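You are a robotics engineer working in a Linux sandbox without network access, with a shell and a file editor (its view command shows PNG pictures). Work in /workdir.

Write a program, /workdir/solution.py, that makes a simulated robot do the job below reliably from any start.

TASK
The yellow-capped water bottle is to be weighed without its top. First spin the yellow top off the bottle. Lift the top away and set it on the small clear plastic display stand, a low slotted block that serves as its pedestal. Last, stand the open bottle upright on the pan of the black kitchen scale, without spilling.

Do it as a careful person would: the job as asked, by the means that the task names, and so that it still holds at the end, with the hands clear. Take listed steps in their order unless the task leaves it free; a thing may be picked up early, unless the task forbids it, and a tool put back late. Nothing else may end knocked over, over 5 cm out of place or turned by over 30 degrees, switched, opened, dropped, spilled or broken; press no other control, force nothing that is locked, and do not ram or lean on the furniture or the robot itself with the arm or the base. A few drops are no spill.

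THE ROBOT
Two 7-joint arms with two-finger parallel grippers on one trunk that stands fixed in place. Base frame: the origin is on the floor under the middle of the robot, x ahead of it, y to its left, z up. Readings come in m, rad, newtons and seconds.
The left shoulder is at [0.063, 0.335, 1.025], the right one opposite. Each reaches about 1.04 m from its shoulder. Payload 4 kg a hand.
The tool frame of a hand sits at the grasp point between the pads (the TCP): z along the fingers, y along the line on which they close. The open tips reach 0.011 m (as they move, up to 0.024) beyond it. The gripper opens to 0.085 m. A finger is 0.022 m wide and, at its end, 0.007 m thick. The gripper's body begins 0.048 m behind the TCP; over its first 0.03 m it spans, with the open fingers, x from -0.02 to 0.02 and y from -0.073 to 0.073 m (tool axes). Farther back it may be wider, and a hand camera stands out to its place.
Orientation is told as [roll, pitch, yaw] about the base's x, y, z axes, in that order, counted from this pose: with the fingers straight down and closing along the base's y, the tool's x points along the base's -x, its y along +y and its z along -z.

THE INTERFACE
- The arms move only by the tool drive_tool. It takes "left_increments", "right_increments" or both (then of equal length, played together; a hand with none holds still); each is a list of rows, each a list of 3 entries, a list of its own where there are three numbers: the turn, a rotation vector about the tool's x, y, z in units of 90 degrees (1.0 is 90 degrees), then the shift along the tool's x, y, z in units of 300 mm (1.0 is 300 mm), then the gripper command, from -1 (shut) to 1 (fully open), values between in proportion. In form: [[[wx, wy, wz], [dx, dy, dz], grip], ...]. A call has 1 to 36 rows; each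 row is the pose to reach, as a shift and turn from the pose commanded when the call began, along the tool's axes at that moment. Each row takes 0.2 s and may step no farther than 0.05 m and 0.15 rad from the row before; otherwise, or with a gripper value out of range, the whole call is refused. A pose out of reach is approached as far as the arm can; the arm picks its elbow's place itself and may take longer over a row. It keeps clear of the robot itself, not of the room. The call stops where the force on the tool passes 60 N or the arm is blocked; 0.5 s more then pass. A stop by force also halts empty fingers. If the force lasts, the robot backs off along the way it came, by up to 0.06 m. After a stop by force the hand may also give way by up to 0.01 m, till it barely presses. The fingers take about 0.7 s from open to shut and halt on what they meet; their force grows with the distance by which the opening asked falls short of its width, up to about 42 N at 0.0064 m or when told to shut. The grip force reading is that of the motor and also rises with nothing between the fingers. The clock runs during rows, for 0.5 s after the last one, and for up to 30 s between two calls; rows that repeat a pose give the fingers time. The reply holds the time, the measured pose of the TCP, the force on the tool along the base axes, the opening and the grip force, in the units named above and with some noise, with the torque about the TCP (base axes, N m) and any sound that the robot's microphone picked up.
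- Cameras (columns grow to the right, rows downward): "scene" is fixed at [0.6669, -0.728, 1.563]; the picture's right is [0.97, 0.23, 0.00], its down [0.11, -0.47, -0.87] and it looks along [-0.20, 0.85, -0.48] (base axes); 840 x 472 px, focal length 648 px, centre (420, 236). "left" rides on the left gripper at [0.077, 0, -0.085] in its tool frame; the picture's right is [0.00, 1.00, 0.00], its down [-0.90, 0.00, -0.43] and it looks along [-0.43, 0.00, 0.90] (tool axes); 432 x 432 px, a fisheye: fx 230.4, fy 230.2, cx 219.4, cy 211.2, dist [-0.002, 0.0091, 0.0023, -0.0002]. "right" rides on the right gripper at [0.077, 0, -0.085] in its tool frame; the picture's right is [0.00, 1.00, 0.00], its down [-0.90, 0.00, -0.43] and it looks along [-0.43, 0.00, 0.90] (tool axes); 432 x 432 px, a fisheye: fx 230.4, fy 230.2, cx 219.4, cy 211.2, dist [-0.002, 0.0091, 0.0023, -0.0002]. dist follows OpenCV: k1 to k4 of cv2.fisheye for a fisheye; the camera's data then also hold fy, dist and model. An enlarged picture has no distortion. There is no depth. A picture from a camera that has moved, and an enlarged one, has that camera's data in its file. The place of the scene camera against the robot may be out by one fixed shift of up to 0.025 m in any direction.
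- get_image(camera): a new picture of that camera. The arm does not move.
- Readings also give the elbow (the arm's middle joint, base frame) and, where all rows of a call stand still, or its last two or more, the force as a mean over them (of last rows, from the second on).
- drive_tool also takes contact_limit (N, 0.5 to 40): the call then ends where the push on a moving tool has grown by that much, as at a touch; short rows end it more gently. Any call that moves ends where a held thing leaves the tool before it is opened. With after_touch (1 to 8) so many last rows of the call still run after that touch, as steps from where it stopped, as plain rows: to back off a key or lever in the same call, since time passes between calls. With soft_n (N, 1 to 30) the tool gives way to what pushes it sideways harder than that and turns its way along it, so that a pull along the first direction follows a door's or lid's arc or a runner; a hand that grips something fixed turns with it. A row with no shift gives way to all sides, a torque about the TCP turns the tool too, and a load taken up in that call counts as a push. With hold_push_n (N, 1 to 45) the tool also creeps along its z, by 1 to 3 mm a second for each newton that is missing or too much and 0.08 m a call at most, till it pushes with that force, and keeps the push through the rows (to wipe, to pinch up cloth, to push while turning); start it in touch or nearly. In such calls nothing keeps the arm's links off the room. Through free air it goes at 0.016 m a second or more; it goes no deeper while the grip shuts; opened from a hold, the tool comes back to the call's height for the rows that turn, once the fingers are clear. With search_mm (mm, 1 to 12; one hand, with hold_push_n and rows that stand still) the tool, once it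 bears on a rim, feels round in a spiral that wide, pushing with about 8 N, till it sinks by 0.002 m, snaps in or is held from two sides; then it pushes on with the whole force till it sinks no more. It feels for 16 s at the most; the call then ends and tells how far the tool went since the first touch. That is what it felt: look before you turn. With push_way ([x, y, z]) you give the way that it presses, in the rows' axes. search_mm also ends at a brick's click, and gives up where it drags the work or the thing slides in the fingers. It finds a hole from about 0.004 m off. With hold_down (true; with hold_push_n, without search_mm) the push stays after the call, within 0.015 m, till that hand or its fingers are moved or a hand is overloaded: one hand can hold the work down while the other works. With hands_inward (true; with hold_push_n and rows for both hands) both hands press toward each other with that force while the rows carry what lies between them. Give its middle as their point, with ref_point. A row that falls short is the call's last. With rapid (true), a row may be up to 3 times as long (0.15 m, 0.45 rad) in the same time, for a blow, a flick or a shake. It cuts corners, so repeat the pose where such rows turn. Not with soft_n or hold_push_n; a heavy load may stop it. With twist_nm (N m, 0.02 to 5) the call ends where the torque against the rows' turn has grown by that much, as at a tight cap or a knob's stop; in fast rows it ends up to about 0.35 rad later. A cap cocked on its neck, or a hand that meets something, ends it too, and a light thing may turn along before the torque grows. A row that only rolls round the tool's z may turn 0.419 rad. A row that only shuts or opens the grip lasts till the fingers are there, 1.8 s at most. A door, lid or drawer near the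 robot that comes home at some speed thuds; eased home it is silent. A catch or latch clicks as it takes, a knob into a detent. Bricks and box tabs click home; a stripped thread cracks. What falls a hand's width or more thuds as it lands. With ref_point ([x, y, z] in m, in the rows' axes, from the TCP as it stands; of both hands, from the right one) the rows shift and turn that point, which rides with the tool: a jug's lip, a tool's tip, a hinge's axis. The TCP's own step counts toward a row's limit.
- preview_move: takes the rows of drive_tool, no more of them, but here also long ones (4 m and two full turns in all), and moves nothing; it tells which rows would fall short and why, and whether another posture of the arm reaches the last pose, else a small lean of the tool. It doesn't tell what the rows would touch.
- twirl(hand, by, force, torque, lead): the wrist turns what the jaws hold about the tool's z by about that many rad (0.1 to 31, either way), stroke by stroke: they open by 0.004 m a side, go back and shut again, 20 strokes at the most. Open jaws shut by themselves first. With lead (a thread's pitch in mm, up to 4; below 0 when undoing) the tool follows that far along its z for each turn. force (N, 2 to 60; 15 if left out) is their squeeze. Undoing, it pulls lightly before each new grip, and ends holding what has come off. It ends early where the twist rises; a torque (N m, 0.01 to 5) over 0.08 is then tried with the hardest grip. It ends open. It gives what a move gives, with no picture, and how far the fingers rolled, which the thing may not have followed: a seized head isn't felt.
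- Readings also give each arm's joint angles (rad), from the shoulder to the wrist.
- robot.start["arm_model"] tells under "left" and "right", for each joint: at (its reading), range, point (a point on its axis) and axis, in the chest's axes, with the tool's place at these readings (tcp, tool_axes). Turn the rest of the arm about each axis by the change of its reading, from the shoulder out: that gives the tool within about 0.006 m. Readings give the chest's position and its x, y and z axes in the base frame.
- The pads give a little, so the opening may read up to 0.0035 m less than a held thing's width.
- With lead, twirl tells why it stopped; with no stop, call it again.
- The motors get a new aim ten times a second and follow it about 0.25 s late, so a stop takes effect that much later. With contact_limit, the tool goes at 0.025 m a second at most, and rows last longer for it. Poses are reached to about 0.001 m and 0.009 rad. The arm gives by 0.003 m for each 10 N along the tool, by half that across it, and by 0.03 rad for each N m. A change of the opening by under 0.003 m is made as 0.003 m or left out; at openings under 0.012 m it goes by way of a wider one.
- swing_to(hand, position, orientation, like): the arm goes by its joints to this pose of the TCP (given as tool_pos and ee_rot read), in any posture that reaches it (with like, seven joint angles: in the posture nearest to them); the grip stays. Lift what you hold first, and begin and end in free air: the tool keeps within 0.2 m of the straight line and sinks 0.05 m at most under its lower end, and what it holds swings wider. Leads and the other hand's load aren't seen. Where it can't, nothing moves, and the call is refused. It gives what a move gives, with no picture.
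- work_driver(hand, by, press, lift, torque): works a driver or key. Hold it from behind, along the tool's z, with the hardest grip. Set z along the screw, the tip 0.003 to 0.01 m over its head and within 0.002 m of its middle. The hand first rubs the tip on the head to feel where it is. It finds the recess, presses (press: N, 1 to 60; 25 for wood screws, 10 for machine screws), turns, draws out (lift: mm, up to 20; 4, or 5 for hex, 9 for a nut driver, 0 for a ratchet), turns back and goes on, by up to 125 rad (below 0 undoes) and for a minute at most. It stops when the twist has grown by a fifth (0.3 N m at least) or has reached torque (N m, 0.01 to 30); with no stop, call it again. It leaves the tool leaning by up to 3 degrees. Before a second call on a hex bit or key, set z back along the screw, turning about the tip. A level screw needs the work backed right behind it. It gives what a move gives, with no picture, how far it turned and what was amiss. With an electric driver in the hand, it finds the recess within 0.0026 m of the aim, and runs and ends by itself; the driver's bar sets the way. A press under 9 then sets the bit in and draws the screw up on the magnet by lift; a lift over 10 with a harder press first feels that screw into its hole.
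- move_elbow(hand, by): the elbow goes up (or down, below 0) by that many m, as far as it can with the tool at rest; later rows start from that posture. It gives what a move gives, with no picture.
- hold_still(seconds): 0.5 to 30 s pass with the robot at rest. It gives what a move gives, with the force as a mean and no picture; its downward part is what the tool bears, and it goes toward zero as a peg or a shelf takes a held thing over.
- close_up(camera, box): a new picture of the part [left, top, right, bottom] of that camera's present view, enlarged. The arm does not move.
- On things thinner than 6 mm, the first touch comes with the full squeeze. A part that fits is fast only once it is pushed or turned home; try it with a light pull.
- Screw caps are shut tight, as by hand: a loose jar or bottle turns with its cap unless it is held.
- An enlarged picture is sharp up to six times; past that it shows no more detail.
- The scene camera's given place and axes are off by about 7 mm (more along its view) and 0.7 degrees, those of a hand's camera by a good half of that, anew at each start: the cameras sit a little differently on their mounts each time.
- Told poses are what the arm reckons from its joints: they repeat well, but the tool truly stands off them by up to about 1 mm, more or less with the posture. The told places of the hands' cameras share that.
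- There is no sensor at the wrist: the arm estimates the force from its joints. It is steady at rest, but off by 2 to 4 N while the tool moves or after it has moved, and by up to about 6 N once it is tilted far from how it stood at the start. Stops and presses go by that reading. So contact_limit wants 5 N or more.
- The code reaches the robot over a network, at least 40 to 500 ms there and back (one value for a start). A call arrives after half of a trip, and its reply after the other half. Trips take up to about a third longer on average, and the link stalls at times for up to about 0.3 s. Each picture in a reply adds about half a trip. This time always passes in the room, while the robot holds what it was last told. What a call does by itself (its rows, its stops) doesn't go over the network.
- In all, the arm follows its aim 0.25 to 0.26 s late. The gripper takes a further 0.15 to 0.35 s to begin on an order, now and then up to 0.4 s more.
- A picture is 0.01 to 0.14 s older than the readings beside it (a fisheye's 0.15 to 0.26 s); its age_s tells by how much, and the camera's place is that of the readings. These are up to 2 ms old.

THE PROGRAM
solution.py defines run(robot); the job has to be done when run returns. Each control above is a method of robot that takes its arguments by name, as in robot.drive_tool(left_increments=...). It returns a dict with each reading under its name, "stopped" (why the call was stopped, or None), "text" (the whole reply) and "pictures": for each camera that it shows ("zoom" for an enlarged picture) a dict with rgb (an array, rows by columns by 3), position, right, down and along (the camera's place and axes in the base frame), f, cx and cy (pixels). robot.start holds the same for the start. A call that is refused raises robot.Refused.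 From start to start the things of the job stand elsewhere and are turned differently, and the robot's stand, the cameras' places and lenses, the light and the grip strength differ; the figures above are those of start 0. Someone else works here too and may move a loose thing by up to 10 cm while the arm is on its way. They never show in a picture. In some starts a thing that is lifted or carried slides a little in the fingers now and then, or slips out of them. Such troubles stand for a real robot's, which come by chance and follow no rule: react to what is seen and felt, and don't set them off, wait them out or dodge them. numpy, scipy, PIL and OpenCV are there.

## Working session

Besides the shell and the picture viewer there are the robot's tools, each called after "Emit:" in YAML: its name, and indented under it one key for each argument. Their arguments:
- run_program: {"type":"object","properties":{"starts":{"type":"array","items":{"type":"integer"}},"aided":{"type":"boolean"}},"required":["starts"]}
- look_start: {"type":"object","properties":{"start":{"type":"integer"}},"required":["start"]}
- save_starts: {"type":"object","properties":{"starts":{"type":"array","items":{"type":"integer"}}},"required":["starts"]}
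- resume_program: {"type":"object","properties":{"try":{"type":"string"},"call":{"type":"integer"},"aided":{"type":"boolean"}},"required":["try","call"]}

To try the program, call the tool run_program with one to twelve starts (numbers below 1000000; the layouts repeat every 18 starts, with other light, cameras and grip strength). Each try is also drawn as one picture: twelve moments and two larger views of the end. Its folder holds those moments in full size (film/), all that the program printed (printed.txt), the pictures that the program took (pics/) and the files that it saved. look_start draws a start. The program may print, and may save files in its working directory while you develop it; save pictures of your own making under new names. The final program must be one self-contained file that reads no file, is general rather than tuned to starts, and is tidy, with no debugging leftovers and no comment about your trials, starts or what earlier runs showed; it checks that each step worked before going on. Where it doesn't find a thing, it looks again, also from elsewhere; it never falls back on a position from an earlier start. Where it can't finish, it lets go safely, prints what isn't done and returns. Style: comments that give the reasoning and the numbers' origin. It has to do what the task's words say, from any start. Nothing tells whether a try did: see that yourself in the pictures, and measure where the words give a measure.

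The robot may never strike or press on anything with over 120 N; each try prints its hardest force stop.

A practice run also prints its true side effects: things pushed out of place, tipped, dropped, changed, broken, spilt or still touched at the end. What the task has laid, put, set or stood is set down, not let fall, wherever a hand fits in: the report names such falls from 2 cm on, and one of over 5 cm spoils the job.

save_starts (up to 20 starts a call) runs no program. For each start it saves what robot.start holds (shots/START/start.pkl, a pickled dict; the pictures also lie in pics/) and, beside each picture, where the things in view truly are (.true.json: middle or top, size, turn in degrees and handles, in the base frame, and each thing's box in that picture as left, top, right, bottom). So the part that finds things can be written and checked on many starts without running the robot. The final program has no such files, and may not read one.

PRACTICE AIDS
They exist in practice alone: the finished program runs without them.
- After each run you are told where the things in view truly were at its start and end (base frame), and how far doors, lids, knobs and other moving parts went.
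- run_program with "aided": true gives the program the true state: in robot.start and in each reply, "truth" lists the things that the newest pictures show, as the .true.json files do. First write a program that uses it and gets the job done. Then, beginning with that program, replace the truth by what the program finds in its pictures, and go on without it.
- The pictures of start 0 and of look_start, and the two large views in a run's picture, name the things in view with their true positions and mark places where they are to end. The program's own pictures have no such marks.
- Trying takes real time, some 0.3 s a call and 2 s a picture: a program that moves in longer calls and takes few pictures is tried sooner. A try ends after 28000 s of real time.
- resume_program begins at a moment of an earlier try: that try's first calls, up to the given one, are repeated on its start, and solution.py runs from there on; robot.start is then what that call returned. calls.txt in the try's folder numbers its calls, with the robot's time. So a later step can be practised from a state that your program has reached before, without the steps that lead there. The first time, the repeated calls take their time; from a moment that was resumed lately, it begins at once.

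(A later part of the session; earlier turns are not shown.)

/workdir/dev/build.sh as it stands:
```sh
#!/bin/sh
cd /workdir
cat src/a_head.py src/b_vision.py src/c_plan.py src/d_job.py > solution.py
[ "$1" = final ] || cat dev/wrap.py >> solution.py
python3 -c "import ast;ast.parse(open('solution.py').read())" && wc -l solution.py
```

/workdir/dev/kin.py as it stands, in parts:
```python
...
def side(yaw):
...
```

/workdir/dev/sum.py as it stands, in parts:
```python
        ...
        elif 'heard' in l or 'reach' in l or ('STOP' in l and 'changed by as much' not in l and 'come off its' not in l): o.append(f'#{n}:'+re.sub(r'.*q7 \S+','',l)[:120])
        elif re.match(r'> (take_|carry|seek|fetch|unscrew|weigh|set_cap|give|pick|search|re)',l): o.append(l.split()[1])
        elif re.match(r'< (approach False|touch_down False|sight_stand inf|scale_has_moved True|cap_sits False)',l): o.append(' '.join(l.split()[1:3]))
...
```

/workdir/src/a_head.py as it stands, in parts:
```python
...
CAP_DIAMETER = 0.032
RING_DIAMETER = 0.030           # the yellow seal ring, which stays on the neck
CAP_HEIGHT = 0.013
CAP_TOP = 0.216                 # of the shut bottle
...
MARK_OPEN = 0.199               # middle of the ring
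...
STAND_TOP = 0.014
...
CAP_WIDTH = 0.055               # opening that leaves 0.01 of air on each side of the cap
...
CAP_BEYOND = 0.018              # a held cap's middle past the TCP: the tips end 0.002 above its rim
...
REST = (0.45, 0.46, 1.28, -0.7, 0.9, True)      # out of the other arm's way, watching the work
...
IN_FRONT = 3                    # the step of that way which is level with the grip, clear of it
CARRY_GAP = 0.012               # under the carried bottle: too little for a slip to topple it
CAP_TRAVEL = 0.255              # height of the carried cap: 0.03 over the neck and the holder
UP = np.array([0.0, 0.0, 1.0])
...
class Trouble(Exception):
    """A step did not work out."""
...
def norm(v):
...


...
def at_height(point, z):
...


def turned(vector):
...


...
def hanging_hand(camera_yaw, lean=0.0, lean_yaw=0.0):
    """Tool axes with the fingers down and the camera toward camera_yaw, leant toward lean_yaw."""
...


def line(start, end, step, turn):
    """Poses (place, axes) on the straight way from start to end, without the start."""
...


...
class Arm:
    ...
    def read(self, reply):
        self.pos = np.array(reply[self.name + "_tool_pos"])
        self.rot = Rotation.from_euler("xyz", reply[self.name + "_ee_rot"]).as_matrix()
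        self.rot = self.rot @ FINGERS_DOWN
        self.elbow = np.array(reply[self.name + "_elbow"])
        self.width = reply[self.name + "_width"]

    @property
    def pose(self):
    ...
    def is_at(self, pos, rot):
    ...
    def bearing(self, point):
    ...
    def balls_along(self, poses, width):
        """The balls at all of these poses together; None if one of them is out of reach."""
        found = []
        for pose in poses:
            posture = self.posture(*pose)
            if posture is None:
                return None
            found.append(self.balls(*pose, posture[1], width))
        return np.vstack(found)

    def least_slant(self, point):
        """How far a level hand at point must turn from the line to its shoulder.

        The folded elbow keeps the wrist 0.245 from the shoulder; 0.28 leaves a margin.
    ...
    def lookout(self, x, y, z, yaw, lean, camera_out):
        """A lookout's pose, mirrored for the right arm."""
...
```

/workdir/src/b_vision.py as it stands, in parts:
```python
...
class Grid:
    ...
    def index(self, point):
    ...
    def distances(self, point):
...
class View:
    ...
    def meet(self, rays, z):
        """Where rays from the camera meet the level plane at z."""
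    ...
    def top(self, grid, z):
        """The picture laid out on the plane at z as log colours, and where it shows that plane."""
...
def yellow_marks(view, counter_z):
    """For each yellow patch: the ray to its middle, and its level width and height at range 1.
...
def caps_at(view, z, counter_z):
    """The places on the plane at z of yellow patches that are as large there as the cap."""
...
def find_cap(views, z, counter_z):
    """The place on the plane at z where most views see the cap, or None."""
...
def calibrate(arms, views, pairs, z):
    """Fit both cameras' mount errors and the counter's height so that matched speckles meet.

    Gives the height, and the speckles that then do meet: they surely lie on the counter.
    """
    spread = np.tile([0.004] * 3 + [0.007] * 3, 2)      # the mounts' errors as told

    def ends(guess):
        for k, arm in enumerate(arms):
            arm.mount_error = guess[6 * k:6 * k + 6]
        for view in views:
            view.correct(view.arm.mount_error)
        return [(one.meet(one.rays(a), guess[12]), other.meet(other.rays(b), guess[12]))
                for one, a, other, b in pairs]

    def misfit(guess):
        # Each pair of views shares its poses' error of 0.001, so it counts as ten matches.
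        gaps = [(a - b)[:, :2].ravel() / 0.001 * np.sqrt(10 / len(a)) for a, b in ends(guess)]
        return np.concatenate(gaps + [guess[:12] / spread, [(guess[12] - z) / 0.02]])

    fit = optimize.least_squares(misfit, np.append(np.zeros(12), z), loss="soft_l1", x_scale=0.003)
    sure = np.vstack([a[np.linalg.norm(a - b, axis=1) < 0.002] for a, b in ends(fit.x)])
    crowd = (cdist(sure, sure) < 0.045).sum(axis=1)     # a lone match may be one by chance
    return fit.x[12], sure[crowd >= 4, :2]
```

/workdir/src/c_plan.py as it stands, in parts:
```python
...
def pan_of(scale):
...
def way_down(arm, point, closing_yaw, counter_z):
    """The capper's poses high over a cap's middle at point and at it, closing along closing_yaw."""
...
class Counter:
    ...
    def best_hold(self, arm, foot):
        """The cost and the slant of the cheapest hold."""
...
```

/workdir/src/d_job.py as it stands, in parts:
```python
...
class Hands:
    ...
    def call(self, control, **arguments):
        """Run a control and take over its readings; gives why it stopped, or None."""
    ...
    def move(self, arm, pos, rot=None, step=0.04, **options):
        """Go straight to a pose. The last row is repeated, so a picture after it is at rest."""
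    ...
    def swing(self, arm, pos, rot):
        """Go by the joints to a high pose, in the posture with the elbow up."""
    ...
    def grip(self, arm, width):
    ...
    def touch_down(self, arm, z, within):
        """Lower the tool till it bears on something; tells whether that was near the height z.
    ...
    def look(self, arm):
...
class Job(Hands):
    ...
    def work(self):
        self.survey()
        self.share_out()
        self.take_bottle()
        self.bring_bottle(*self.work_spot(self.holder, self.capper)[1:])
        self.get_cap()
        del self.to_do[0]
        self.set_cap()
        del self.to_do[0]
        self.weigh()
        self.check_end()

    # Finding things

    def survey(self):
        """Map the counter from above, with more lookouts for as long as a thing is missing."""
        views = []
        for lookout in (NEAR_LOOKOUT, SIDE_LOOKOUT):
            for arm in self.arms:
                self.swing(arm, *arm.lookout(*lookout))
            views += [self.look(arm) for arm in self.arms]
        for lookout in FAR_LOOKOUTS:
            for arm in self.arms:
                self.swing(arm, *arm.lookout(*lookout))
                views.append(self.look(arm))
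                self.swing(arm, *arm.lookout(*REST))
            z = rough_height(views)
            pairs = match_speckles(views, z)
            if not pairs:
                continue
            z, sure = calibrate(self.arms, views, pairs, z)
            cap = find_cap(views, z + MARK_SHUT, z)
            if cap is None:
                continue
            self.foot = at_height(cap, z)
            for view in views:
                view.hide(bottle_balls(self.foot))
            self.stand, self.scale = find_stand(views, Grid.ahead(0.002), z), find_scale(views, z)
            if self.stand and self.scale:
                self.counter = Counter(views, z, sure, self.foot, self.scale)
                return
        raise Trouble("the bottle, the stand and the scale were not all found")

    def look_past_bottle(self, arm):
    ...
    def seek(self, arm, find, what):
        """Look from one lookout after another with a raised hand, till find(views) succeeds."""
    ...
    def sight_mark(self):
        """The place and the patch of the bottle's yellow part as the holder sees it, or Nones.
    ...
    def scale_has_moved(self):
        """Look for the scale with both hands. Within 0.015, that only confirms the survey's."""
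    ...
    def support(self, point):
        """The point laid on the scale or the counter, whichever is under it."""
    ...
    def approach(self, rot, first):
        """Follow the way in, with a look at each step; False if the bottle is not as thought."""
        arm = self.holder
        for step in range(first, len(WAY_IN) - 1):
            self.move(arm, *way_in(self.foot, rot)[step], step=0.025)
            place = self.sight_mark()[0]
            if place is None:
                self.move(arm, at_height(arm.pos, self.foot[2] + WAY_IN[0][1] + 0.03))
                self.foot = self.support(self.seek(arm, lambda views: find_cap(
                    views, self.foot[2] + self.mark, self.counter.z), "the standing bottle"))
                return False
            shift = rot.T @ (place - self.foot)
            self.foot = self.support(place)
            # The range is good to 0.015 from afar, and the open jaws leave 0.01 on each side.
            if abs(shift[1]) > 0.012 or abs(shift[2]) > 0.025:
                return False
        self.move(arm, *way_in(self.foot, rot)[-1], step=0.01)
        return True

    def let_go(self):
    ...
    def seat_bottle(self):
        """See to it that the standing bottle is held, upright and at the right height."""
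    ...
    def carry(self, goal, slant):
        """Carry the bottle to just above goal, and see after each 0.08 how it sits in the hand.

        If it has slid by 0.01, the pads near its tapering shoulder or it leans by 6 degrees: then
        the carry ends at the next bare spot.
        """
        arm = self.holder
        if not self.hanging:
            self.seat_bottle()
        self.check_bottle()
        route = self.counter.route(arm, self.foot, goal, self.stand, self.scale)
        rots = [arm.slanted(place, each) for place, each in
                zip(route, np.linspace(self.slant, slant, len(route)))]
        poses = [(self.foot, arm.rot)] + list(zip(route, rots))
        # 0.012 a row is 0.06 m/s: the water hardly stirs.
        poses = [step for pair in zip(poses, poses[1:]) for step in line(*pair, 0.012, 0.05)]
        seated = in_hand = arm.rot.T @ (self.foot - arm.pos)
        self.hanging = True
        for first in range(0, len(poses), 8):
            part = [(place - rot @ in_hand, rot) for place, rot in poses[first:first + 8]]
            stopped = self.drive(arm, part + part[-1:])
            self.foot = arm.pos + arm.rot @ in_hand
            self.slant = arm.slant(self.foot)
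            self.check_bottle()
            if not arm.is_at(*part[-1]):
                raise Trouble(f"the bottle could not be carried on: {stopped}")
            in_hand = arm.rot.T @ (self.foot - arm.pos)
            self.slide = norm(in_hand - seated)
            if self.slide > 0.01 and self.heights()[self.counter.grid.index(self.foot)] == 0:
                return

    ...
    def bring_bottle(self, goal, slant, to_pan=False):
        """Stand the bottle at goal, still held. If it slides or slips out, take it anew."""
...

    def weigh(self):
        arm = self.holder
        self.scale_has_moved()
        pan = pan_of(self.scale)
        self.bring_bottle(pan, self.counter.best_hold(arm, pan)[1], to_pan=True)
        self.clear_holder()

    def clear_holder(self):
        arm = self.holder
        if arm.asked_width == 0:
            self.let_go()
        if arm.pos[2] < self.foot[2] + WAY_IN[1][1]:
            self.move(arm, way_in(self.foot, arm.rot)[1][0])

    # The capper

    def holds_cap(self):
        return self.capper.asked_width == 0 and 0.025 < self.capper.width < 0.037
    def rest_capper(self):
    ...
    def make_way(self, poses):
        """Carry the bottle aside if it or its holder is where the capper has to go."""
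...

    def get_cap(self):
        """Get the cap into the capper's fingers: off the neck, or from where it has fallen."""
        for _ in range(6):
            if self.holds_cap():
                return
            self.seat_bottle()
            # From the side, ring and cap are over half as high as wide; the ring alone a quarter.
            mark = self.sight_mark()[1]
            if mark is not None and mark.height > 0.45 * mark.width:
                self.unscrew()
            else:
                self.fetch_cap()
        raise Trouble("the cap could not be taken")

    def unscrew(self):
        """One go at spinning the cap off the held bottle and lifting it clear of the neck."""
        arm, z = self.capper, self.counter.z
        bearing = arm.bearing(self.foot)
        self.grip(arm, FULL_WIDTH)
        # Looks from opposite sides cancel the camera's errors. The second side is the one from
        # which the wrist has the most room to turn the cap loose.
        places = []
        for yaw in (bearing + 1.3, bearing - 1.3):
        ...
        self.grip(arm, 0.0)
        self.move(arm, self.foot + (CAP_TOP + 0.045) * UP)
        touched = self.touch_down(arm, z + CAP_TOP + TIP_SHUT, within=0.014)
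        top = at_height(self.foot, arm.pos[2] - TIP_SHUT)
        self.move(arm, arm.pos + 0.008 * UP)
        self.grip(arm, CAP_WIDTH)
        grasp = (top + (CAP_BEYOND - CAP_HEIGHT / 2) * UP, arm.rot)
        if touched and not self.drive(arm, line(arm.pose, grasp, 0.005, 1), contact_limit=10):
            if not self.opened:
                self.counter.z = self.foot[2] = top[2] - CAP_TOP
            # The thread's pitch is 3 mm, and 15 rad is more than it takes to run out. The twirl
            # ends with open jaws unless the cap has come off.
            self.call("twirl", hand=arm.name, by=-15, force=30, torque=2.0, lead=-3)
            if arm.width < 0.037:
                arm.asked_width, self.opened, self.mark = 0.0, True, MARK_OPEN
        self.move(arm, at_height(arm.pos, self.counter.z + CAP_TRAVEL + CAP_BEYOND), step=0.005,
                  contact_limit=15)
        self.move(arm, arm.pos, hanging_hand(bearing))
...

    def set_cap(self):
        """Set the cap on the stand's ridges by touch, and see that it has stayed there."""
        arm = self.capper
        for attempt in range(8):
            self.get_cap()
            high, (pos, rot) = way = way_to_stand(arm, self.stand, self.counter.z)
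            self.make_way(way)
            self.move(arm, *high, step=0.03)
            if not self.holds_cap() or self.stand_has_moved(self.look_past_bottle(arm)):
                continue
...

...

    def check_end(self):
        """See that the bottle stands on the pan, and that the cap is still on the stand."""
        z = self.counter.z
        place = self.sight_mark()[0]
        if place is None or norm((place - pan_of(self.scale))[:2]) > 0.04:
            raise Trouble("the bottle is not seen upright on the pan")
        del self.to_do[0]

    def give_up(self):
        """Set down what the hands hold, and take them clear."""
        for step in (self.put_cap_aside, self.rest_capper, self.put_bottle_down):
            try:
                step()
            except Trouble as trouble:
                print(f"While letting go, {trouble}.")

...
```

```bash
cd /workdir; python3 - <<'E'
import re
def sub(f,a,b):
    s=open(f).read(); assert s.count(a)==1,(f,a,s.count(a)); open(f,'w').write(s.replace(a,b))
A,B,C,D=['src/'+x for x in('a_head.py','b_vision.py','c_plan.py','d_job.py')]
sub(A,'''        self.width = reply[self.name + "_width"]
''','''        self.width = reply[self.name + "_width"]
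        self.roll = self.side * reply[self.name + "_joint angles"][6]   # about the tool's z
''')
sub(B,'''    spread = np.tile([0.004] * 3 + [0.007] * 3, 2)      # the mounts' errors as told
''','''    spread = np.tile([0.004, 0.004, 0.01] + [0.007] * 3, 2)     # the mounts' errors as told
''')
sub(D,'''        """Map the counter from above, with more lookouts for as long as a thing is missing."""
''','''        """Map the counter from above, with more lookouts for as long as a thing is missing.

        The lookouts' different tilts tell a camera's error along its view from the counter's height.
        """
''')
sub(D,'''                self.swing(arm, *arm.lookout(*lookout))
                views.append(self.look(arm))
                self.swing(arm, *arm.lookout(*REST))
''','''                for each in (lookout, REST):
                    self.swing(arm, *arm.lookout(*each))
                    views.append(self.look(arm))
''')
sub(D,'''        found = []
        for mark in yellow_marks(view, self.counter.z):
            diameter = RING_DIAMETER if self.opened else CAP_DIAMETER
            place = view.pos + mark.ray * diameter / mark.width
            if abs(place[2] - expected[2]) < 0.06 and norm(place - expected) < 0.2:
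                found.append((view.meet(mark.ray, expected[2]) if mark.ray[2] < -0.35 else place,
                              mark))
''','''        found = []
        for mark in yellow_marks(view, self.counter.z):
            reach = (RING_DIAMETER if self.opened else CAP_DIAMETER) / mark.width
            place = view.pos + reach * mark.ray
            if mark.ray[2] < -0.35:
                place = view.meet(mark.ray, expected[2])
            # From above, as little as the ring's near arc may show.
            if (0.4 < norm(place - view.pos) / reach < 1.3 and abs(place[2] - expected[2]) < 0.06
                    and norm(place - expected) < 0.2):
                found.append((place, mark))
''')
sub(D,'''            # The range is good to 0.015 from afar, and the open jaws leave 0.01 on each side.
            if abs(shift[1]) > 0.012 or abs(shift[2]) > 0.025:
''','''            # The tips keep 0.03 off the bottle till they are level; then 0.01 is left on each side.
            if norm(shift[1:]) > 0.04 or (step >= IN_FRONT and abs(shift[1]) > 0.012):
''')
sub(D,'''        """Carry the bottle to just above goal, and see after each 0.08 how it sits in the hand.
''','''        """Lift the bottle, carry it to just above goal, and see after each 0.08 how it sits.
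''')
sub(D,'''        poses = [(self.foot, arm.rot)] + list(zip(route, rots))
        # 0.012 a row is 0.06 m/s: the water hardly stirs.
        poses = [step for pair in zip(poses, poses[1:]) for step in line(*pair, 0.012, 0.05)]
        seated = in_hand = arm.rot.T @ (self.foot - arm.pos)
        self.hanging = True
        for first in range(0, len(poses), 8):
            part = [(place - rot @ in_hand, rot) for place, rot in poses[first:first + 8]]
''','''        poses = [(self.foot, arm.rot)] + list(zip(route, rots))
        # 0.012 a row is 0.06 m/s: the water hardly stirs.
        lift, *legs = [line(*pair, 0.012, 0.05) for pair in zip(poses, poses[1:])]
        poses = sum(legs, [])
        seated = in_hand = arm.rot.T @ (self.foot - arm.pos)
        self.hanging = True
        for part in [lift] + [poses[first:first + 8] for first in range(0, len(poses), 8)]:
            part = [(place - rot @ in_hand, rot) for place, rot in part]
''')
sub(D,'''            if not arm.is_at(*part[-1]):
''','''            if norm(arm.pos - part[-1][0]) > CARRY_GAP:
''')
sub(D,'''    def weigh(self):
        arm = self.holder
        self.scale_has_moved()
        pan = pan_of(self.scale)
        self.bring_bottle(pan, self.counter.best_hold(arm, pan)[1], to_pan=True)
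        self.clear_holder()
''','''    def weigh(self):
        """Stand the bottle on the pan, let go, and see that it stands there by itself."""
        self.scale_has_moved()
        for _ in range(3):
            pan = pan_of(self.scale)
            self.bring_bottle(pan, self.counter.best_hold(self.holder, pan)[1], to_pan=True)
            self.let_go()
            self.scale_has_moved()
            place = self.sight_mark()[0]
            if place is None:
                break
            self.foot = self.support(place)
            if norm((place - pan_of(self.scale))[:2]) < 0.03:
                self.clear_holder()
                return
        raise Trouble("the bottle is not seen upright on the pan")
''')
sub(D,'''        self.weigh()
        self.check_end()
''','''        self.weigh()
        del self.to_do[0]
        self.check_end()
''')
s=open(D).read()
i=s.index('    def get_cap(self):'); j=s.index('    def unscrew(self):')
s=s[:i]+'''    def get_cap(self):
        """Get the cap into the capper's fingers: off the neck, or from where it has fallen."""
        for _ in range(6):
            if self.holds_cap():
                return
            self.seat_bottle()
            if self.cap_on_neck():
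                self.uncap()
            else:
                self.fetch_cap()
        raise Trouble("the cap could not be taken")

    def cap_on_neck(self):
        """From the side, ring and cap are over half as high as wide; the ring alone a quarter."""
        if not self.opened:
            return True
        mark = self.sight_mark()[1]
        return mark is not None and mark.height > 0.45 * mark.width

'''+s[j:]
s=s.replace('def unscrew(self)','def uncap(self)')
i=s.index('            if not self.opened:\n                self.counter.z'); j=s.index('    def set_cap(self):')
s=s[:i]+'''            if self.opened:
                self.grip(arm, 0.0)     # it has only fallen back on the neck
            else:
                self.counter.z = self.foot[2] = top[2] - CAP_TOP
                self.spin_off()
        self.move(arm, at_height(arm.pos, self.counter.z + CAP_TRAVEL + CAP_BEYOND), step=0.005,
                  contact_limit=15)
        # The wrist may be wound up by over half a turn, so it is first started the right way back.
        self.move(arm, arm.pos, arm.rot @ turned([0, 0, -arm.roll / 2]))
        self.move(arm, arm.pos, hanging_hand(bearing))

    def spin_off(self):
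        """The thread's pitch is 3 mm, and 15 rad is more than it takes to run out."""
        arm = self.capper
        self.call("twirl", hand=arm.name, by=-15, force=30, torque=2.0, lead=-3)
        if arm.width < 0.037:           # the jaws end open unless the cap has come off
            arm.asked_width, self.opened, self.mark = 0.0, True, MARK_OPEN

    def fetch_cap(self):
        """One go at picking the cap up from where it lies."""
        arm, z = self.capper, self.counter.z
        self.grip(arm, CAP_WIDTH)
        self.rest_capper()
        cap = self.seek(arm, lambda views: find_cap(views, z + CAP_HEIGHT, z), "the cap")
        cap = self.support(cap) + CAP_HEIGHT / 2 * UP
        self.counter.bare &= self.counter.grid.distances(cap) > CAP_DIAMETER
        # At the stand, the fingers go down on both sides of its ridges.
        along = self.stand[1] if norm(cap - self.stand[0]) < 0.06 else arm.bearing(cap)
        high, (pos, rot) = way = way_down(arm, cap, along + np.pi / 2, z)
        self.make_way(way)
        self.move(arm, *high)
        self.move(arm, pos + 0.06 * UP, rot, step=0.025)
        shifts = [place - cap for place in caps_at(self.look_past_bottle(arm), cap[2], z)]
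        if shifts and min(map(norm, shifts)) < 0.025:
            self.move(arm, pos + min(shifts, key=norm) + 0.035 * UP, step=0.01)
            # The open tips feel what it lies on; closing, they come 0.003 forward.
            if self.touch_down(arm, pos[2], within=0.008):
                self.move(arm, arm.pos + 0.005 * UP)
                self.grip(arm, 0.0)
        self.move(arm, arm.pos + 0.03 * UP, step=0.01)
        self.move(arm, *high, step=0.03)

'''+s[j:]
i=s.index('    def check_end(self):'); j=s.index('    def give_up(self):')
s=s[:i]+'''    def check_end(self):
        """See that the cap is still on the stand, from elsewhere if the holder hides it."""
        arm, z = self.capper, self.counter.z
        seat = at_height(self.stand[0], z + STAND_TOP + CAP_HEIGHT / 2)

        def find(views):
            return next((cap for view in views for cap in caps_at(view, seat[2], z)
                         if norm(cap - seat) < 0.025), None)

        self.to_do = ["set the cap on the stand"]
        if find([self.look(arm)]) is None:
            self.seek(arm, find, "the cap on the stand")

'''+s[j:]
open(D,'w').write(s)
sub(D,'''        del self.to_do[0]
        self.check_end()
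''','''        self.check_end()
''')
E
sed -i 's/unscrew|weigh/uncap|weigh/' dev/sum.py; dev/build.sh; grep -n "unscrew" src/d_job.py
```

```text
1404 solution.py
92:        self.to_do = ["unscrew the cap", "set the cap on the stand", "stand the bottle on the scale"]
```

Emit:
run_program:
  starts: [18,19,22,31,33,34,35,38,39,42]
  aided: true

```text
start 18: the program ran to its end; ended at 204 s after 92 calls; force stops 0; side effects: none; picture: runs/009_start18/film.png
truly, at the start (base frame, m): water bottle middle [0.423, -0.115, 1.016], turned 149.0 degrees; lid middle [0.423, -0.115, 1.12], turned 149.0 degrees; slotted display stand middle [0.525, 0.177, 0.917], turned 140.0 degrees; kitchen scale pan top [0.846, 0.105, 0.928], turned -90.0 degrees; ink pad middle [0.558, -0.23, 0.918], turned -90.0 degrees; index card middle [0.52, 0.37, 0.911], turned 180.0 degrees
truly, at the end (base frame, m): water bottle middle [0.842, 0.106, 1.034], turned -157.0 degrees; lid middle [0.525, 0.176, 0.93], turned 151.0 degrees; slotted display stand middle [0.525, 0.177, 0.917], turned 140.0 degrees; kitchen scale pan top [0.846, 0.105, 0.928], turned -90.0 degrees; kitchen scale tare button middle [0.742, 0.05, 0.929], slid to -0.0 (shut 0.0, open 0.002); kitchen scale middle [0.828, 0.105, 0.919], turned -90.0 degrees; pen pot middle [0.878, -0.04, 0.959], turned -90.0 degrees; microfibre cloth middle [0.529, -0.552, 0.913], its own corners [[0.4, -0.411, 0.913], [0.387, -0.671, 0.913], [0.65, -0.687, 0.913], [0.663, -0.427, 0.913]], 100% lying open; socket switch middle [0.983, -0.166, 1.147], turned to -7.0 degrees (shut -7.0, open 7.0); index card middle [0.52, 0.37, 0.911], turned 180.0 degrees; second socket switch middle [0.983, -0.195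, 1.147], turned to 7.0 degrees (shut -7.0, open 7.0); ink pad middle [0.558, -0.23, 0.918], turned -90.0 degrees
truly, parts that move: kitchen scale tare button slides from 0 (shut) to 2 (open) mm: -0 at the start, -0 to -0 on the way, -0 at the end; socket switch turns from -7 (shut) to 7 (open) degrees: -7 at the start, -7 to -7 on the way, -7 at the end; second socket switch turns from -7 (shut) to 7 (open) degrees: 7 at the start, 7 to 7 on the way, 7 at the end

start 19: the program ran to its end; ended at 195 s after 96 calls; force stops 0; side effects: none; picture: runs/009_start19/film.png
truly, at the start (base frame, m): water bottle middle [0.711, -0.136, 1.016], turned 6.0 degrees; lid middle [0.711, -0.136, 1.12], turned 6.0 degrees; slotted display stand middle [0.441, 0.057, 0.917], turned 178.0 degrees; kitchen scale pan top [0.759, 0.13, 0.928], turned -90.0 degrees; ink pad middle [0.558, -0.28, 0.918], turned -90.0 degrees; index card middle [0.52, 0.32, 0.911], turned 180.0 degrees; kitchen scale tare button middle [0.655, 0.075, 0.929], slid to -0.0 (shut 0.0, open 0.002)
truly, at the end (base frame, m): water bottle middle [0.756, 0.131, 1.034], turned 25.0 degrees; lid middle [0.439, 0.056, 0.93], turned 60.0 degrees; slotted display stand middle [0.441, 0.057, 0.917], turned 178.0 degrees; kitchen scale pan top [0.759, 0.13, 0.928], turned -90.0 degrees; kitchen scale tare button middle [0.655, 0.075, 0.929], slid to -0.0 (shut 0.0, open 0.002); kitchen scale middle [0.741, 0.13, 0.919], turned -90.0 degrees; index card middle [0.52, 0.32, 0.911], turned 180.0 degrees; microfibre cloth middle [0.529, -0.602, 0.913], its own corners [[0.4, -0.461, 0.913], [0.387, -0.721, 0.913], [0.65, -0.737, 0.913], [0.663, -0.477, 0.913]], 100% lying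 open; pen pot middle [0.878, -0.09, 0.959], turned -90.0 degrees; ink pad middle [0.558, -0.28, 0.918], turned -90.0 degrees
truly, parts that move: kitchen scale tare button slides from 0 (shut) to 2 (open) mm: -0 at the start, -0 to -0 on the way, -0 at the end; socket switch turns from -7 (shut) to 7 (open) degrees: -7 at the start, -7 to -7 on the way, -7 at the end; second socket switch turns from -7 (shut) to 7 (open) degrees: 7 at the start, 7 to 7 on the way, 7 at the end

start 22: the program ran to its end; ended at 215 s after 92 calls; force stops 0; side effects: none; picture: runs/009_start22/film.png
truly, at the start (base frame, m): water bottle middle [0.501, -0.101, 1.016], turned 59.0 degrees; lid middle [0.501, -0.101, 1.12], turned 59.0 degrees; slotted display stand middle [0.411, 0.083, 0.917], turned 47.0 degrees; kitchen scale pan top [0.672, 0.13, 0.928], turned -90.0 degrees; kitchen scale tare button middle [0.568, 0.075, 0.929], slid to -0.0 (shut 0.0, open 0.002); ink pad middle [0.558, -0.28, 0.918], turned -90.0 degrees; index card middle [0.52, 0.32, 0.911], turned 180.0 degrees; kitchen scale middle [0.654, 0.13, 0.919], turned -90.0 degrees
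truly, at the end (base frame, m): water bottle middle [0.669, 0.131, 1.034], turned 134.0 degrees; lid middle [0.411, 0.08, 0.93], turned 22.0 degrees; slotted display stand middle [0.411, 0.083, 0.917], turned 47.0 degrees; kitchen scale pan top [0.672, 0.13, 0.928], turned -90.0 degrees; kitchen scale tare button middle [0.568, 0.075, 0.929], slid to -0.0 (shut 0.0, open 0.002); kitchen scale middle [0.654, 0.13, 0.919], turned -90.0 degrees; index card middle [0.52, 0.32, 0.911], turned 180.0 degrees; top left service counter drawer middle [0.625, 0.121, 0.778], slid to 0.0 (shut 0.0, open 0.475); microfibre cloth middle [0.529, -0.602, 0.913], its own corners [[0.4, -0.461, 0.913], [0.387, -0.721, 0.913], [0.65, -0.737, 0.913], [0.663, -0.477, 0.913]], 100% lying open; ink pad middle [0.558, -0.28, 0.918], turned -90.0 degrees; pen pot middle [0.878, -0.09, 0.959], turned -90.0 degrees
truly, parts that move: kitchen scale tare button slides from 0 (shut) to 2 (open) mm: -0 at the start, -0 to -0 on the way, -0 at the end; socket switch turns from -7 (shut) to 7 (open) degrees: -7 at the start, -7 to -7 on the way, -7 at the end; top left service counter drawer slides from 0 (shut) to 475 (open) mm: 0 at the start, 0 to 0 on the way, 0 at the end; second left service counter drawer slides from 0 (shut) to 475 (open) mm: 0 at the start, 0 to 0 on the way, 0 at the end; second socket switch turns from -7 (shut) to 7 (open) degrees: 7 at the start, 7 to 7 on the way, 7 at the end

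start 31: the program ran to its end; ended at 203 s after 106 calls; force stops 0; side effects: none; picture: runs/009_start31/film.png
truly, at the start (base frame, m): water bottle middle [0.575, -0.103, 1.016], turned 124.0 degrees; lid middle [0.575, -0.103, 1.12], turned 124.0 degrees; slotted display stand middle [0.594, -0.016, 0.917], turned 174.0 degrees; kitchen scale pan top [0.896, 0.139, 0.928], turned -90.0 degrees; index card middle [0.57, 0.27, 0.911], turned 180.0 degrees; ink pad middle [0.608, -0.33, 0.918], turned -90.0 degrees
truly, at the end (base frame, m): water bottle middle [0.891, 0.139, 1.034], turned 169.0 degrees; lid middle [0.595, -0.016, 0.93], turned 19.0 degrees; slotted display stand middle [0.594, -0.016, 0.917], turned 174.0 degrees; kitchen scale pan top [0.896, 0.139, 0.928], turned -90.0 degrees; kitchen scale middle [0.878, 0.139, 0.919], turned -90.0 degrees; index card middle [0.57, 0.27, 0.911], turned 180.0 degrees; pen pot middle [0.928, -0.14, 0.959], turned -90.0 degrees; ink pad middle [0.608, -0.33, 0.918], turned -90.0 degrees; top left service counter drawer middle [0.675, 0.071, 0.778], slid to 0.0 (shut 0.0, open 0.475); microfibre cloth middle [0.579, -0.652, 0.913], its own corners [[0.45, -0.511, 0.913], [0.437, -0.771, 0.913], [0.7, -0.787, 0.913], [0.713, -0.527, 0.913]], 100% lying open
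truly, parts that move: kitchen scale tare button slides from 0 (shut) to 2 (open) mm: -0 at the start, -0 to -0 on the way, -0 at the end; top left service counter drawer slides from 0 (shut) to 475 (open) mm: 0 at the start, 0 to 0 on the way, 0 at the end; socket switch turns from -7 (shut) to 7 (open) degrees: -7 at the start, -7 to -7 on the way, -7 at the end; second socket switch turns from -7 (shut) to 7 (open) degrees: 7 at the start, 7 to 7 on the way, 7 at the end

start 33: the program ran to its end; ended at 279 s after 135 calls; force stops 0; side effects: none; picture: runs/009_start33/film.png
truly, at the start (base frame, m): water bottle middle [0.825, -0.119, 1.016], turned 33.0 degrees; lid middle [0.825, -0.119, 1.12], turned 33.0 degrees; slotted display stand middle [0.68, -0.082, 0.917], turned -85.0 degrees; kitchen scale pan top [0.822, 0.08, 0.928], turned -90.0 degrees; index card middle [0.57, 0.27, 0.911], turned 180.0 degrees; ink pad middle [0.608, -0.33, 0.918], turned -90.0 degrees
truly, at the end (base frame, m): water bottle middle [0.819, 0.08, 1.034], turned 47.0 degrees; lid middle [0.681, -0.082, 0.93], turned -8.0 degrees; slotted display stand middle [0.68, -0.082, 0.917], turned -85.0 degrees; kitchen scale pan top [0.822, 0.08, 0.928], turned -90.0 degrees; kitchen scale tare button middle [0.718, 0.025, 0.929], slid to -0.0 (shut 0.0, open 0.002); kitchen scale middle [0.804, 0.08, 0.919], turned -90.0 degrees; index card middle [0.57, 0.27, 0.911], turned 180.0 degrees; top left service counter drawer middle [0.675, 0.071, 0.778], slid to 0.0 (shut 0.0, open 0.475); pen pot middle [0.928, -0.14, 0.959], turned -90.0 degrees; ink pad middle [0.608, -0.33, 0.918], turned -90.0 degrees; microfibre cloth middle [0.579, -0.652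, 0.913], its own corners [[0.45, -0.511, 0.913], [0.437, -0.771, 0.913], [0.7, -0.787, 0.913], [0.713, -0.527, 0.913]], 100% lying open
truly, parts that move: kitchen scale tare button slides from 0 (shut) to 2 (open) mm: -0 at the start, -0 to -0 on the way, -0 at the end; socket switch turns from -7 (shut) to 7 (open) degrees: -7 at the start, -7 to -7 on the way, -7 at the end; second socket switch turns from -7 (shut) to 7 (open) degrees: 7 at the start, 7 to 7 on the way, 7 at the end; top left service counter drawer slides from 0 (shut) to 475 (open) mm: 0 at the start, 0 to 0 on the way, 0 at the end

start 34: the program ran to its end; ended at 181 s after 88 calls; force stops 0; side effects: none; picture: runs/009_start34/film.png
truly, at the start (base frame, m): water bottle middle [0.499, -0.144, 1.016], turned 47.0 degrees; lid middle [0.499, -0.144, 1.12], turned 47.0 degrees; slotted display stand middle [0.656, -0.053, 0.917], turned 124.0 degrees; kitchen scale pan top [0.709, 0.13, 0.928], turned -90.0 degrees; ink pad middle [0.558, -0.28, 0.918], turned -90.0 degrees; kitchen scale tare button middle [0.605, 0.075, 0.929], slid to -0.0 (shut 0.0, open 0.002); index card middle [0.52, 0.32, 0.911], turned -180.0 degrees
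truly, at the end (base frame, m): water bottle middle [0.703, 0.13, 1.034], turned 77.0 degrees; lid middle [0.655, -0.054, 0.93], turned -120.0 degrees; slotted display stand middle [0.656, -0.053, 0.917], turned 124.0 degrees; kitchen scale pan top [0.709, 0.13, 0.928], turned -90.0 degrees; kitchen scale tare button middle [0.605, 0.075, 0.929], slid to -0.0 (shut 0.0, open 0.002); kitchen scale middle [0.691, 0.13, 0.919], turned -90.0 degrees; index card middle [0.52, 0.32, 0.911], turned -180.0 degrees; microfibre cloth middle [0.529, -0.602, 0.913], its own corners [[0.401, -0.461, 0.913], [0.388, -0.72, 0.913], [0.65, -0.737, 0.913], [0.663, -0.477, 0.913]], 100% lying open; ink pad middle [0.558, -0.28, 0.918], turned -90.0 degrees; pen pot middle [0.878, -0.09, 0.959], turned -90.0 degrees
truly, parts that move: kitchen scale tare button slides from 0 (shut) to 2 (open) mm: -0 at the start, -0 to -0 on the way, -0 at the end; socket switch turns from -7 (shut) to 7 (open) degrees: -7 at the start, -7 to -7 on the way, -7 at the end; second socket switch turns from -7 (shut) to 7 (open) degrees: 7 at the start, 7 to 7 on the way, 7 at the end

start 35: the program ran to its end; ended at 184 s after 88 calls; force stops 0; side effects: none; picture: runs/009_start35/film.png
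truly, at the start (base frame, m): water bottle middle [0.478, -0.089, 1.016], turned -91.0 degrees; lid middle [0.478, -0.089, 1.12], turned -91.0 degrees; slotted display stand middle [0.562, 0.244, 0.917], turned -81.0 degrees; kitchen scale pan top [0.747, 0.13, 0.928], turned -90.0 degrees; ink pad middle [0.608, -0.28, 0.918], turned -90.0 degrees; index card middle [0.57, 0.32, 0.911], turned 180.0 degrees
truly, at the end (base frame, m): water bottle middle [0.745, 0.131, 1.034], turned -122.0 degrees; lid middle [0.562, 0.243, 0.93], turned 113.0 degrees; slotted display stand middle [0.562, 0.244, 0.917], turned -81.0 degrees; kitchen scale pan top [0.747, 0.13, 0.928], turned -90.0 degrees; kitchen scale middle [0.729, 0.13, 0.919], turned -90.0 degrees; pen pot middle [0.928, -0.09, 0.959], turned -90.0 degrees; index card middle [0.57, 0.32, 0.911], turned 180.0 degrees; top left service counter drawer middle [0.675, 0.121, 0.778], slid to 0.0 (shut 0.0, open 0.475); rubber stamp middle [0.751, -0.26, 0.949], turned 180.0 degrees; ink pad middle [0.608, -0.28, 0.918], turned -90.0 degrees
truly, parts that move: kitchen scale tare button slides from 0 (shut) to 2 (open) mm: -0 at the start, -0 to -0 on the way, -0 at the end; top left service counter drawer slides from 0 (shut) to 475 (open) mm: 0 at the start, 0 to 0 on the way, 0 at the end; second left service counter drawer slides from 0 (shut) to 475 (open) mm: 0 at the start, 0 to 0 on the way, 0 at the end; socket switch turns from -7 (shut) to 7 (open) degrees: -7 at the start, -7 to -7 on the way, -7 at the end; second socket switch turns from -7 (shut) to 7 (open) degrees: 7 at the start, 7 to 7 on the way, 7 at the end

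start 38: the program ran to its end; ended at 203 s after 88 calls; force stops 0; side effects: none; picture: runs/009_start38/film.png
truly, at the start (base frame, m): water bottle middle [0.425, -0.283, 1.016], turned -144.0 degrees; lid middle [0.425, -0.283, 1.12], turned -144.0 degrees; slotted display stand middle [0.436, -0.017, 0.917], turned -133.0 degrees; kitchen scale pan top [0.803, 0.13, 0.928], turned -90.0 degrees; ink pad middle [0.558, -0.28, 0.918], turned -90.0 degrees; index card middle [0.52, 0.32, 0.911], turned -180.0 degrees; kitchen scale tare button middle [0.699, 0.075, 0.929], slid to -0.0 (shut 0.0, open 0.002)
truly, at the end (base frame, m): water bottle middle [0.8, 0.131, 1.034], turned -100.0 degrees; lid middle [0.437, -0.017, 0.93], turned 147.0 degrees; slotted display stand middle [0.436, -0.017, 0.917], turned -133.0 degrees; kitchen scale pan top [0.803, 0.13, 0.928], turned -90.0 degrees; kitchen scale tare button middle [0.699, 0.075, 0.929], slid to -0.0 (shut 0.0, open 0.002); kitchen scale middle [0.785, 0.13, 0.919], turned -90.0 degrees; index card middle [0.52, 0.32, 0.911], turned -180.0 degrees; pen pot middle [0.878, -0.09, 0.959], turned -90.0 degrees; microfibre cloth middle [0.529, -0.602, 0.913], its own corners [[0.401, -0.461, 0.913], [0.388, -0.72, 0.913], [0.65, -0.737, 0.913], [0.663, -0.477, 0.913]], 100% lying open; ink pad middle [0.558, -0.28, 0.918], turned -90.0 degrees
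truly, parts that move: kitchen scale tare button slides from 0 (shut) to 2 (open) mm: -0 at the start, -0 to -0 on the way, -0 at the end; socket switch turns from -7 (shut) to 7 (open) degrees: -7 at the start, -7 to -7 on the way, -7 at the end; second socket switch turns from -7 (shut) to 7 (open) degrees: 7 at the start, 7 to 7 on the way, 7 at the end

start 39: the program ran to its end; ended at 195 s after 92 calls; force stops 0; side effects: none; picture: runs/009_start39/film.png
truly, at the start (base frame, m): water bottle middle [0.484, -0.121, 1.016], turned 64.0 degrees; lid middle [0.484, -0.121, 1.12], turned 64.0 degrees; slotted display stand middle [0.446, 0.133, 0.917], turned 172.0 degrees; kitchen scale pan top [0.743, 0.13, 0.928], turned -90.0 degrees; ink pad middle [0.558, -0.28, 0.918], turned -90.0 degrees; index card middle [0.52, 0.32, 0.911], turned 180.0 degrees; kitchen scale tare button middle [0.639, 0.075, 0.929], slid to -0.0 (shut 0.0, open 0.002)
truly, at the end (base frame, m): water bottle middle [0.744, 0.129, 1.034], turned 109.0 degrees; lid middle [0.445, 0.133, 0.93], turned -51.0 degrees; slotted display stand middle [0.446, 0.133, 0.917], turned 172.0 degrees; kitchen scale pan top [0.743, 0.13, 0.928], turned -90.0 degrees; kitchen scale tare button middle [0.639, 0.075, 0.929], slid to -0.0 (shut 0.0, open 0.002); kitchen scale middle [0.725, 0.13, 0.919], turned -90.0 degrees; index card middle [0.52, 0.32, 0.911], turned 180.0 degrees; microfibre cloth middle [0.529, -0.602, 0.913], its own corners [[0.4, -0.461, 0.913], [0.387, -0.721, 0.913], [0.65, -0.737, 0.913], [0.663, -0.477, 0.913]], 100% lying open; pen pot middle [0.878, -0.09, 0.959], turned -90.0 degrees; ink pad middle [0.558, -0.28, 0.918], turned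 -90.0 degrees
truly, parts that move: kitchen scale tare button slides from 0 (shut) to 2 (open) mm: -0 at the start, -0 to -0 on the way, -0 at the end; socket switch turns from -7 (shut) to 7 (open) degrees: -7 at the start, -7 to -7 on the way, -7 at the end; second socket switch turns from -7 (shut) to 7 (open) degrees: 7 at the start, 7 to 7 on the way, 7 at the end

start 42: the program ran to its end; ended at 283 s after 123 calls; force stops 0; side effects: none; picture: runs/009_start42/film.png
truly, at the start (base frame, m): water bottle middle [0.668, -0.148, 1.016], turned 16.0 degrees; lid middle [0.668, -0.148, 1.12], turned 16.0 degrees; slotted display stand middle [0.695, 0.254, 0.917], turned -171.0 degrees; kitchen scale pan top [0.898, 0.13, 0.928], turned -90.0 degrees; microfibre cloth middle [0.529, -0.602, 0.913], its own corners [[0.4, -0.461, 0.913], [0.387, -0.721, 0.913], [0.65, -0.737, 0.913], [0.663, -0.477, 0.913]], 100% lying open; index card middle [0.52, 0.32, 0.911], turned 180.0 degrees
truly, at the end (base frame, m): water bottle middle [0.892, 0.128, 1.034], turned 54.0 degrees; lid middle [0.697, 0.255, 0.93], turned 40.0 degrees; slotted display stand middle [0.695, 0.254, 0.917], turned -171.0 degrees; kitchen scale pan top [0.898, 0.13, 0.928], turned -90.0 degrees; kitchen scale tare button middle [0.794, 0.075, 0.929], slid to -0.0 (shut 0.0, open 0.002); kitchen scale middle [0.88, 0.13, 0.919], turned -90.0 degrees; pen pot middle [0.878, -0.09, 0.959], turned -90.0 degrees; socket switch middle [0.983, -0.216, 1.147], turned to -7.0 degrees (shut -7.0, open 7.0); second socket switch middle [0.983, -0.245, 1.147], turned to 7.0 degrees (shut -7.0, open 7.0); index card middle [0.52, 0.32, 0.911], turned 180.0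 degrees; rubber stamp middle [0.902, -0.26, 0.949], turned 180.0 degrees
truly, parts that move: kitchen scale tare button slides from 0 (shut) to 2 (open) mm: -0 at the start, -0 to -0 on the way, -0 at the end; socket switch turns from -7 (shut) to 7 (open) degrees: -7 at the start, -7 to -7 on the way, -7 at the end; second socket switch turns from -7 (shut) to 7 (open) degrees: 7 at the start, 7 to 7 on the way, 7 at the end
```

```bash
cd /workdir; python3 dev/sum.py '009_*' | cut -c1-700; for d in runs/009_*; do echo -n "$(basename $d) "; grep -h '< survey' $d/log.txt | grep -o ' z 0.[0-9]*' | tr '\n' ' '; done; echo; sed -n '/< survey/,$p' runs/009_start42/log.txt | grep -v 'pic\|sight_mark' | cut -c1-150 | sed -n '/> uncap/,/> weigh/p' | head -90
```

```text
009_start18 left take_bottle uncap set_cap rest_capper weigh carry real 616 s
009_start19 left take_bottle carry uncap set_cap rest_capper weigh carry real 585 s
009_start22 left take_bottle carry uncap #54:CSLID[-4.] set_cap #55:CSLID[-5.] rest_capper weigh carry real 644 s
009_start31 left take_bottle carry uncap set_cap rest_capper weigh carry real 632 s
009_start33 left take_bottle carry #33:BSLID[-0. -3.] take_bottle uncap set_cap #69: STOP stopped in row 9 (right hand): the held thing left the tool; the commanded pose is now the measured one C .626 -.2 fetch_cap rest_capper seek rest_capper carry rest_capper weigh carry real 842 s
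009_start34 left take_bottle carry uncap set_cap rest_capper weigh carry real 585 s
009_start35 right take_bottle carry uncap set_cap rest_capper weigh carry real 557 s
009_start38 left take_bottle uncap #43:CSLID[-4.] set_cap #47:CSLID[-3.] rest_capper weigh carry real 596 s
009_start39 left take_bottle carry uncap set_cap rest_capper weigh carry #79:Btilt2 #79:BSLID[-1. -5.] #80:Btilt2 #81:Btilt2 #85:Btilt2 real 630 s
009_start42 right take_bottle carry uncap #57:CSLID[-3.] set_cap #61: STOP stopped in row 5 (left hand): the held thing left the tool; the commanded pose is now the measured one heard: thud fetch_cap rest_capper seek rest_capper weigh seek carry real 789 s
009_start18  z 0.9119 009_start19  z 0.9105 009_start22  z 0.9103 009_start31  z 0.9110 009_start33  z 0.9117 009_start34  z 0.9110 009_start35  z 0.9125 009_start38  z 0.9118 009_start39  z 0.9108 009_start42  z 0.9112 
> uncap
   #44 113s drive l [.4500 .4601 1.2798] w0.0852 Fz0.2 q3 0.0 q7 1.6  
   #45 118s drive l [.4803 .0202 1.1771] w0.0852 Fz0.0 q3 -0.6 q7 -1.5  
   #47 124s drive l [.4802 .0208 1.1776] w0.0852 Fz1.5 q3 -1.1 q7 1.0  
   #49 126s drive l [.4803 .0207 1.1776] w0.0000 Fz1.5 q3 -1.1 q7 1.0  
   #50 127s drive l [.4778 .0191 1.1717] w0.0000 Fz1.1 q3 -1.1 q7 1.0  
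> touch_down l 1.1512
   #51 130s drive l [.4771 .0184 1.1503] w0.0000 Fz1.3 q3 -1.1 q7 1.0 STOP stopped in row 8 (left hand): the force on the tool changed by as much as w
< touch_down True 
   #52 131s drive l [.4771 .0189 1.1578] w0.0000 Fz0.1 q3 -1.1 q7 1.0  
   #53 132s drive l [.4772 .0190 1.1579] w0.0557 Fz0.3 q3 -1.1 q7 1.0  
   #54 134s drive l [.4784 .0185 1.1378] w0.0557 Fz0.9 q3 -1.1 q7 0.9  
> spin_off
   #55 162s twirl l [.4789 .0178 1.1473] w0.0312 Fz0.7 q3 -0.0 q7 -2.7 STOP it has come off its thread and is still held C .479 .018 1.130
   #56 164s drive l [.4788 .0179 1.1827] w0.0312 Fz1.6 q3 -0.0 q7 -2.7  C .478 .018 1.165
   #57 168s drive l [.4788 .0179 1.1831] w0.0312 Fz1.3 q3 -0.2 q7 -1.4  C .479 .018 1.169 t1
   #58 171s drive l [.4784 .0176 1.1828] w0.0307 Fz1.3 q3 -0.5 q7 -0.1  C .479 .017 1.171
> set_cap
> get_cap
> make_way (([.6912 .2549 1.1826] R) ([.6962 .2543 .9488] R))
   #59 174s drive l [.6920 .2539 1.1826] w0.0307 Fz0.0 q3 -0.3 q7 -0.3  C .696 .254 1.171 t16
> stand_has_moved view
< stand_has_moved False stand ([.6962 .2543 .9252] 0.1592)
   #61 177s drive l [.6942 .2538 1.0884] w0.0000 Fz0.5 q3 -0.3 q7 -0.4 STOP stopped in row 5 (left hand): the held thing left the tool; the commanded 
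   #62 179s drive l [.6962 .2547 .9706] w0.0000 Fz0.9 q3 -0.3 q7 -0.4  B .478 .019 1.017 | C .540 .227 .916
   #63 180s drive l [.6955 .2540 .9688] w0.0000 Fz0.2 q3 -0.3 q7 -0.4  
   #64 183s drive l [.6912 .2549 1.1832] w0.0000 Fz1.7 q3 -0.3 q7 -0.3  B .478 .018 1.017
> get_cap
> seat_bottle
> cap_on_neck
< cap_on_neck False 
> fetch_cap
   #66 185s drive l [.6913 .2548 1.1830] w0.0552 Fz1.5 q3 -0.3 q7 -0.3  
> rest_capper
   #67 188s drive l [.4496 .4602 1.2787] w0.0552 Fz1.0 q3 -0.9 q7 1.5  
> seek l fn the cap
   #68 193s swing l [.4005 .2996 1.2602] w0.0552 Fz-1.5 q3 0.0 q7 0.4  
   #70 197s swing l [.5602 .0996 1.2295] w0.0552 Fz2.0 q3 -0.0 q7 -0.2  
< seek [.5425 .2282 .9233] 
> make_way (([.5425 .2282 1.1833] R) ([.5425 .2282 .9348] R))
   #72 199s drive l [.5426 .2286 1.1835] w0.0552 Fz0.2 q3 -0.0 q7 0.0  
   #73 201s drive l [.5428 .2288 .9952] w0.0552 Fz1.2 q3 0.0 q7 0.0  
   #75 203s drive l [.5383 .2272 .9697] w0.0552 Fz3.0 q3 0.0 q7 0.0  
> touch_down l 0.9348
   #76 207s drive l [.5381 .2264 .9296] w0.0552 Fz2.8 q3 0.0 q7 0.0 STOP stopped in row 12 (left hand): the force on the tool changed by as much as wa
< touch_down True 
   #77 208s drive l [.5379 .2261 .9348] w0.0552 Fz0.1 q3 0.0 q7 0.0  
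   #78 210s drive l [.5380 .2261 .9349] w0.0317 Fz0.3 q3 0.0 q7 0.0  C .539 .226 .917
   #79 211s drive l [.5384 .2265 .9651] w0.0317 Fz1.4 q3 0.0 q7 0.0  C .540 .226 .946
   #80 214s drive l [.5425 .2284 1.1832] w0.0312 Fz1.5 q3 0.0 q7 0.0  C .544 .228 1.165
> make_way (([.6912 .2549 1.1826] R) ([.6962 .2543 .9488] R))
   #81 216s drive l [.6921 .2548 1.1820] w0.0312 Fz1.8 q3 0.1 q7 -0.3  C .698 .254 1.165 t16
> stand_has_moved view
< stand_has_moved False stand ([.6962 .2543 .9252] 0.1592)
   #83 220s drive l [.6957 .2552 .9710] w0.0312 Fz1.0 q3 0.1 q7 -0.2  C .697 .255 .953 t1
> touch_down l 0.9488 0.0120
   #84 222s drive l [.6963 .2552 .9487] w0.0312 Fz2.6 q3 0.1 q7 -0.2 STOP stopped in row 8 (left hand): the force on the tool changed by as much as wa
< touch_down True 
   #85 224s drive l [.6963 .2553 .9486] w0.0552 Fz1.7 q3 0.1 q7 -0.2  C .697 .255 .930
   #86 225s drive l [.6956 .2538 .9687] w0.0552 Fz0.8 q3 0.1 q7 -0.2  B .478 .019 1.017
   #87 228s drive l [.6912 .2551 1.1829] w0.0552 Fz0.8 q3 0.1 q7 -0.3  
> cap_sits
< cap_sits True 
> rest_capper
   #89 232s drive l [.4501 .4589 1.2801] w0.0552 Fz1.2 q3 -0.3 q7 1.5  
> weigh
```

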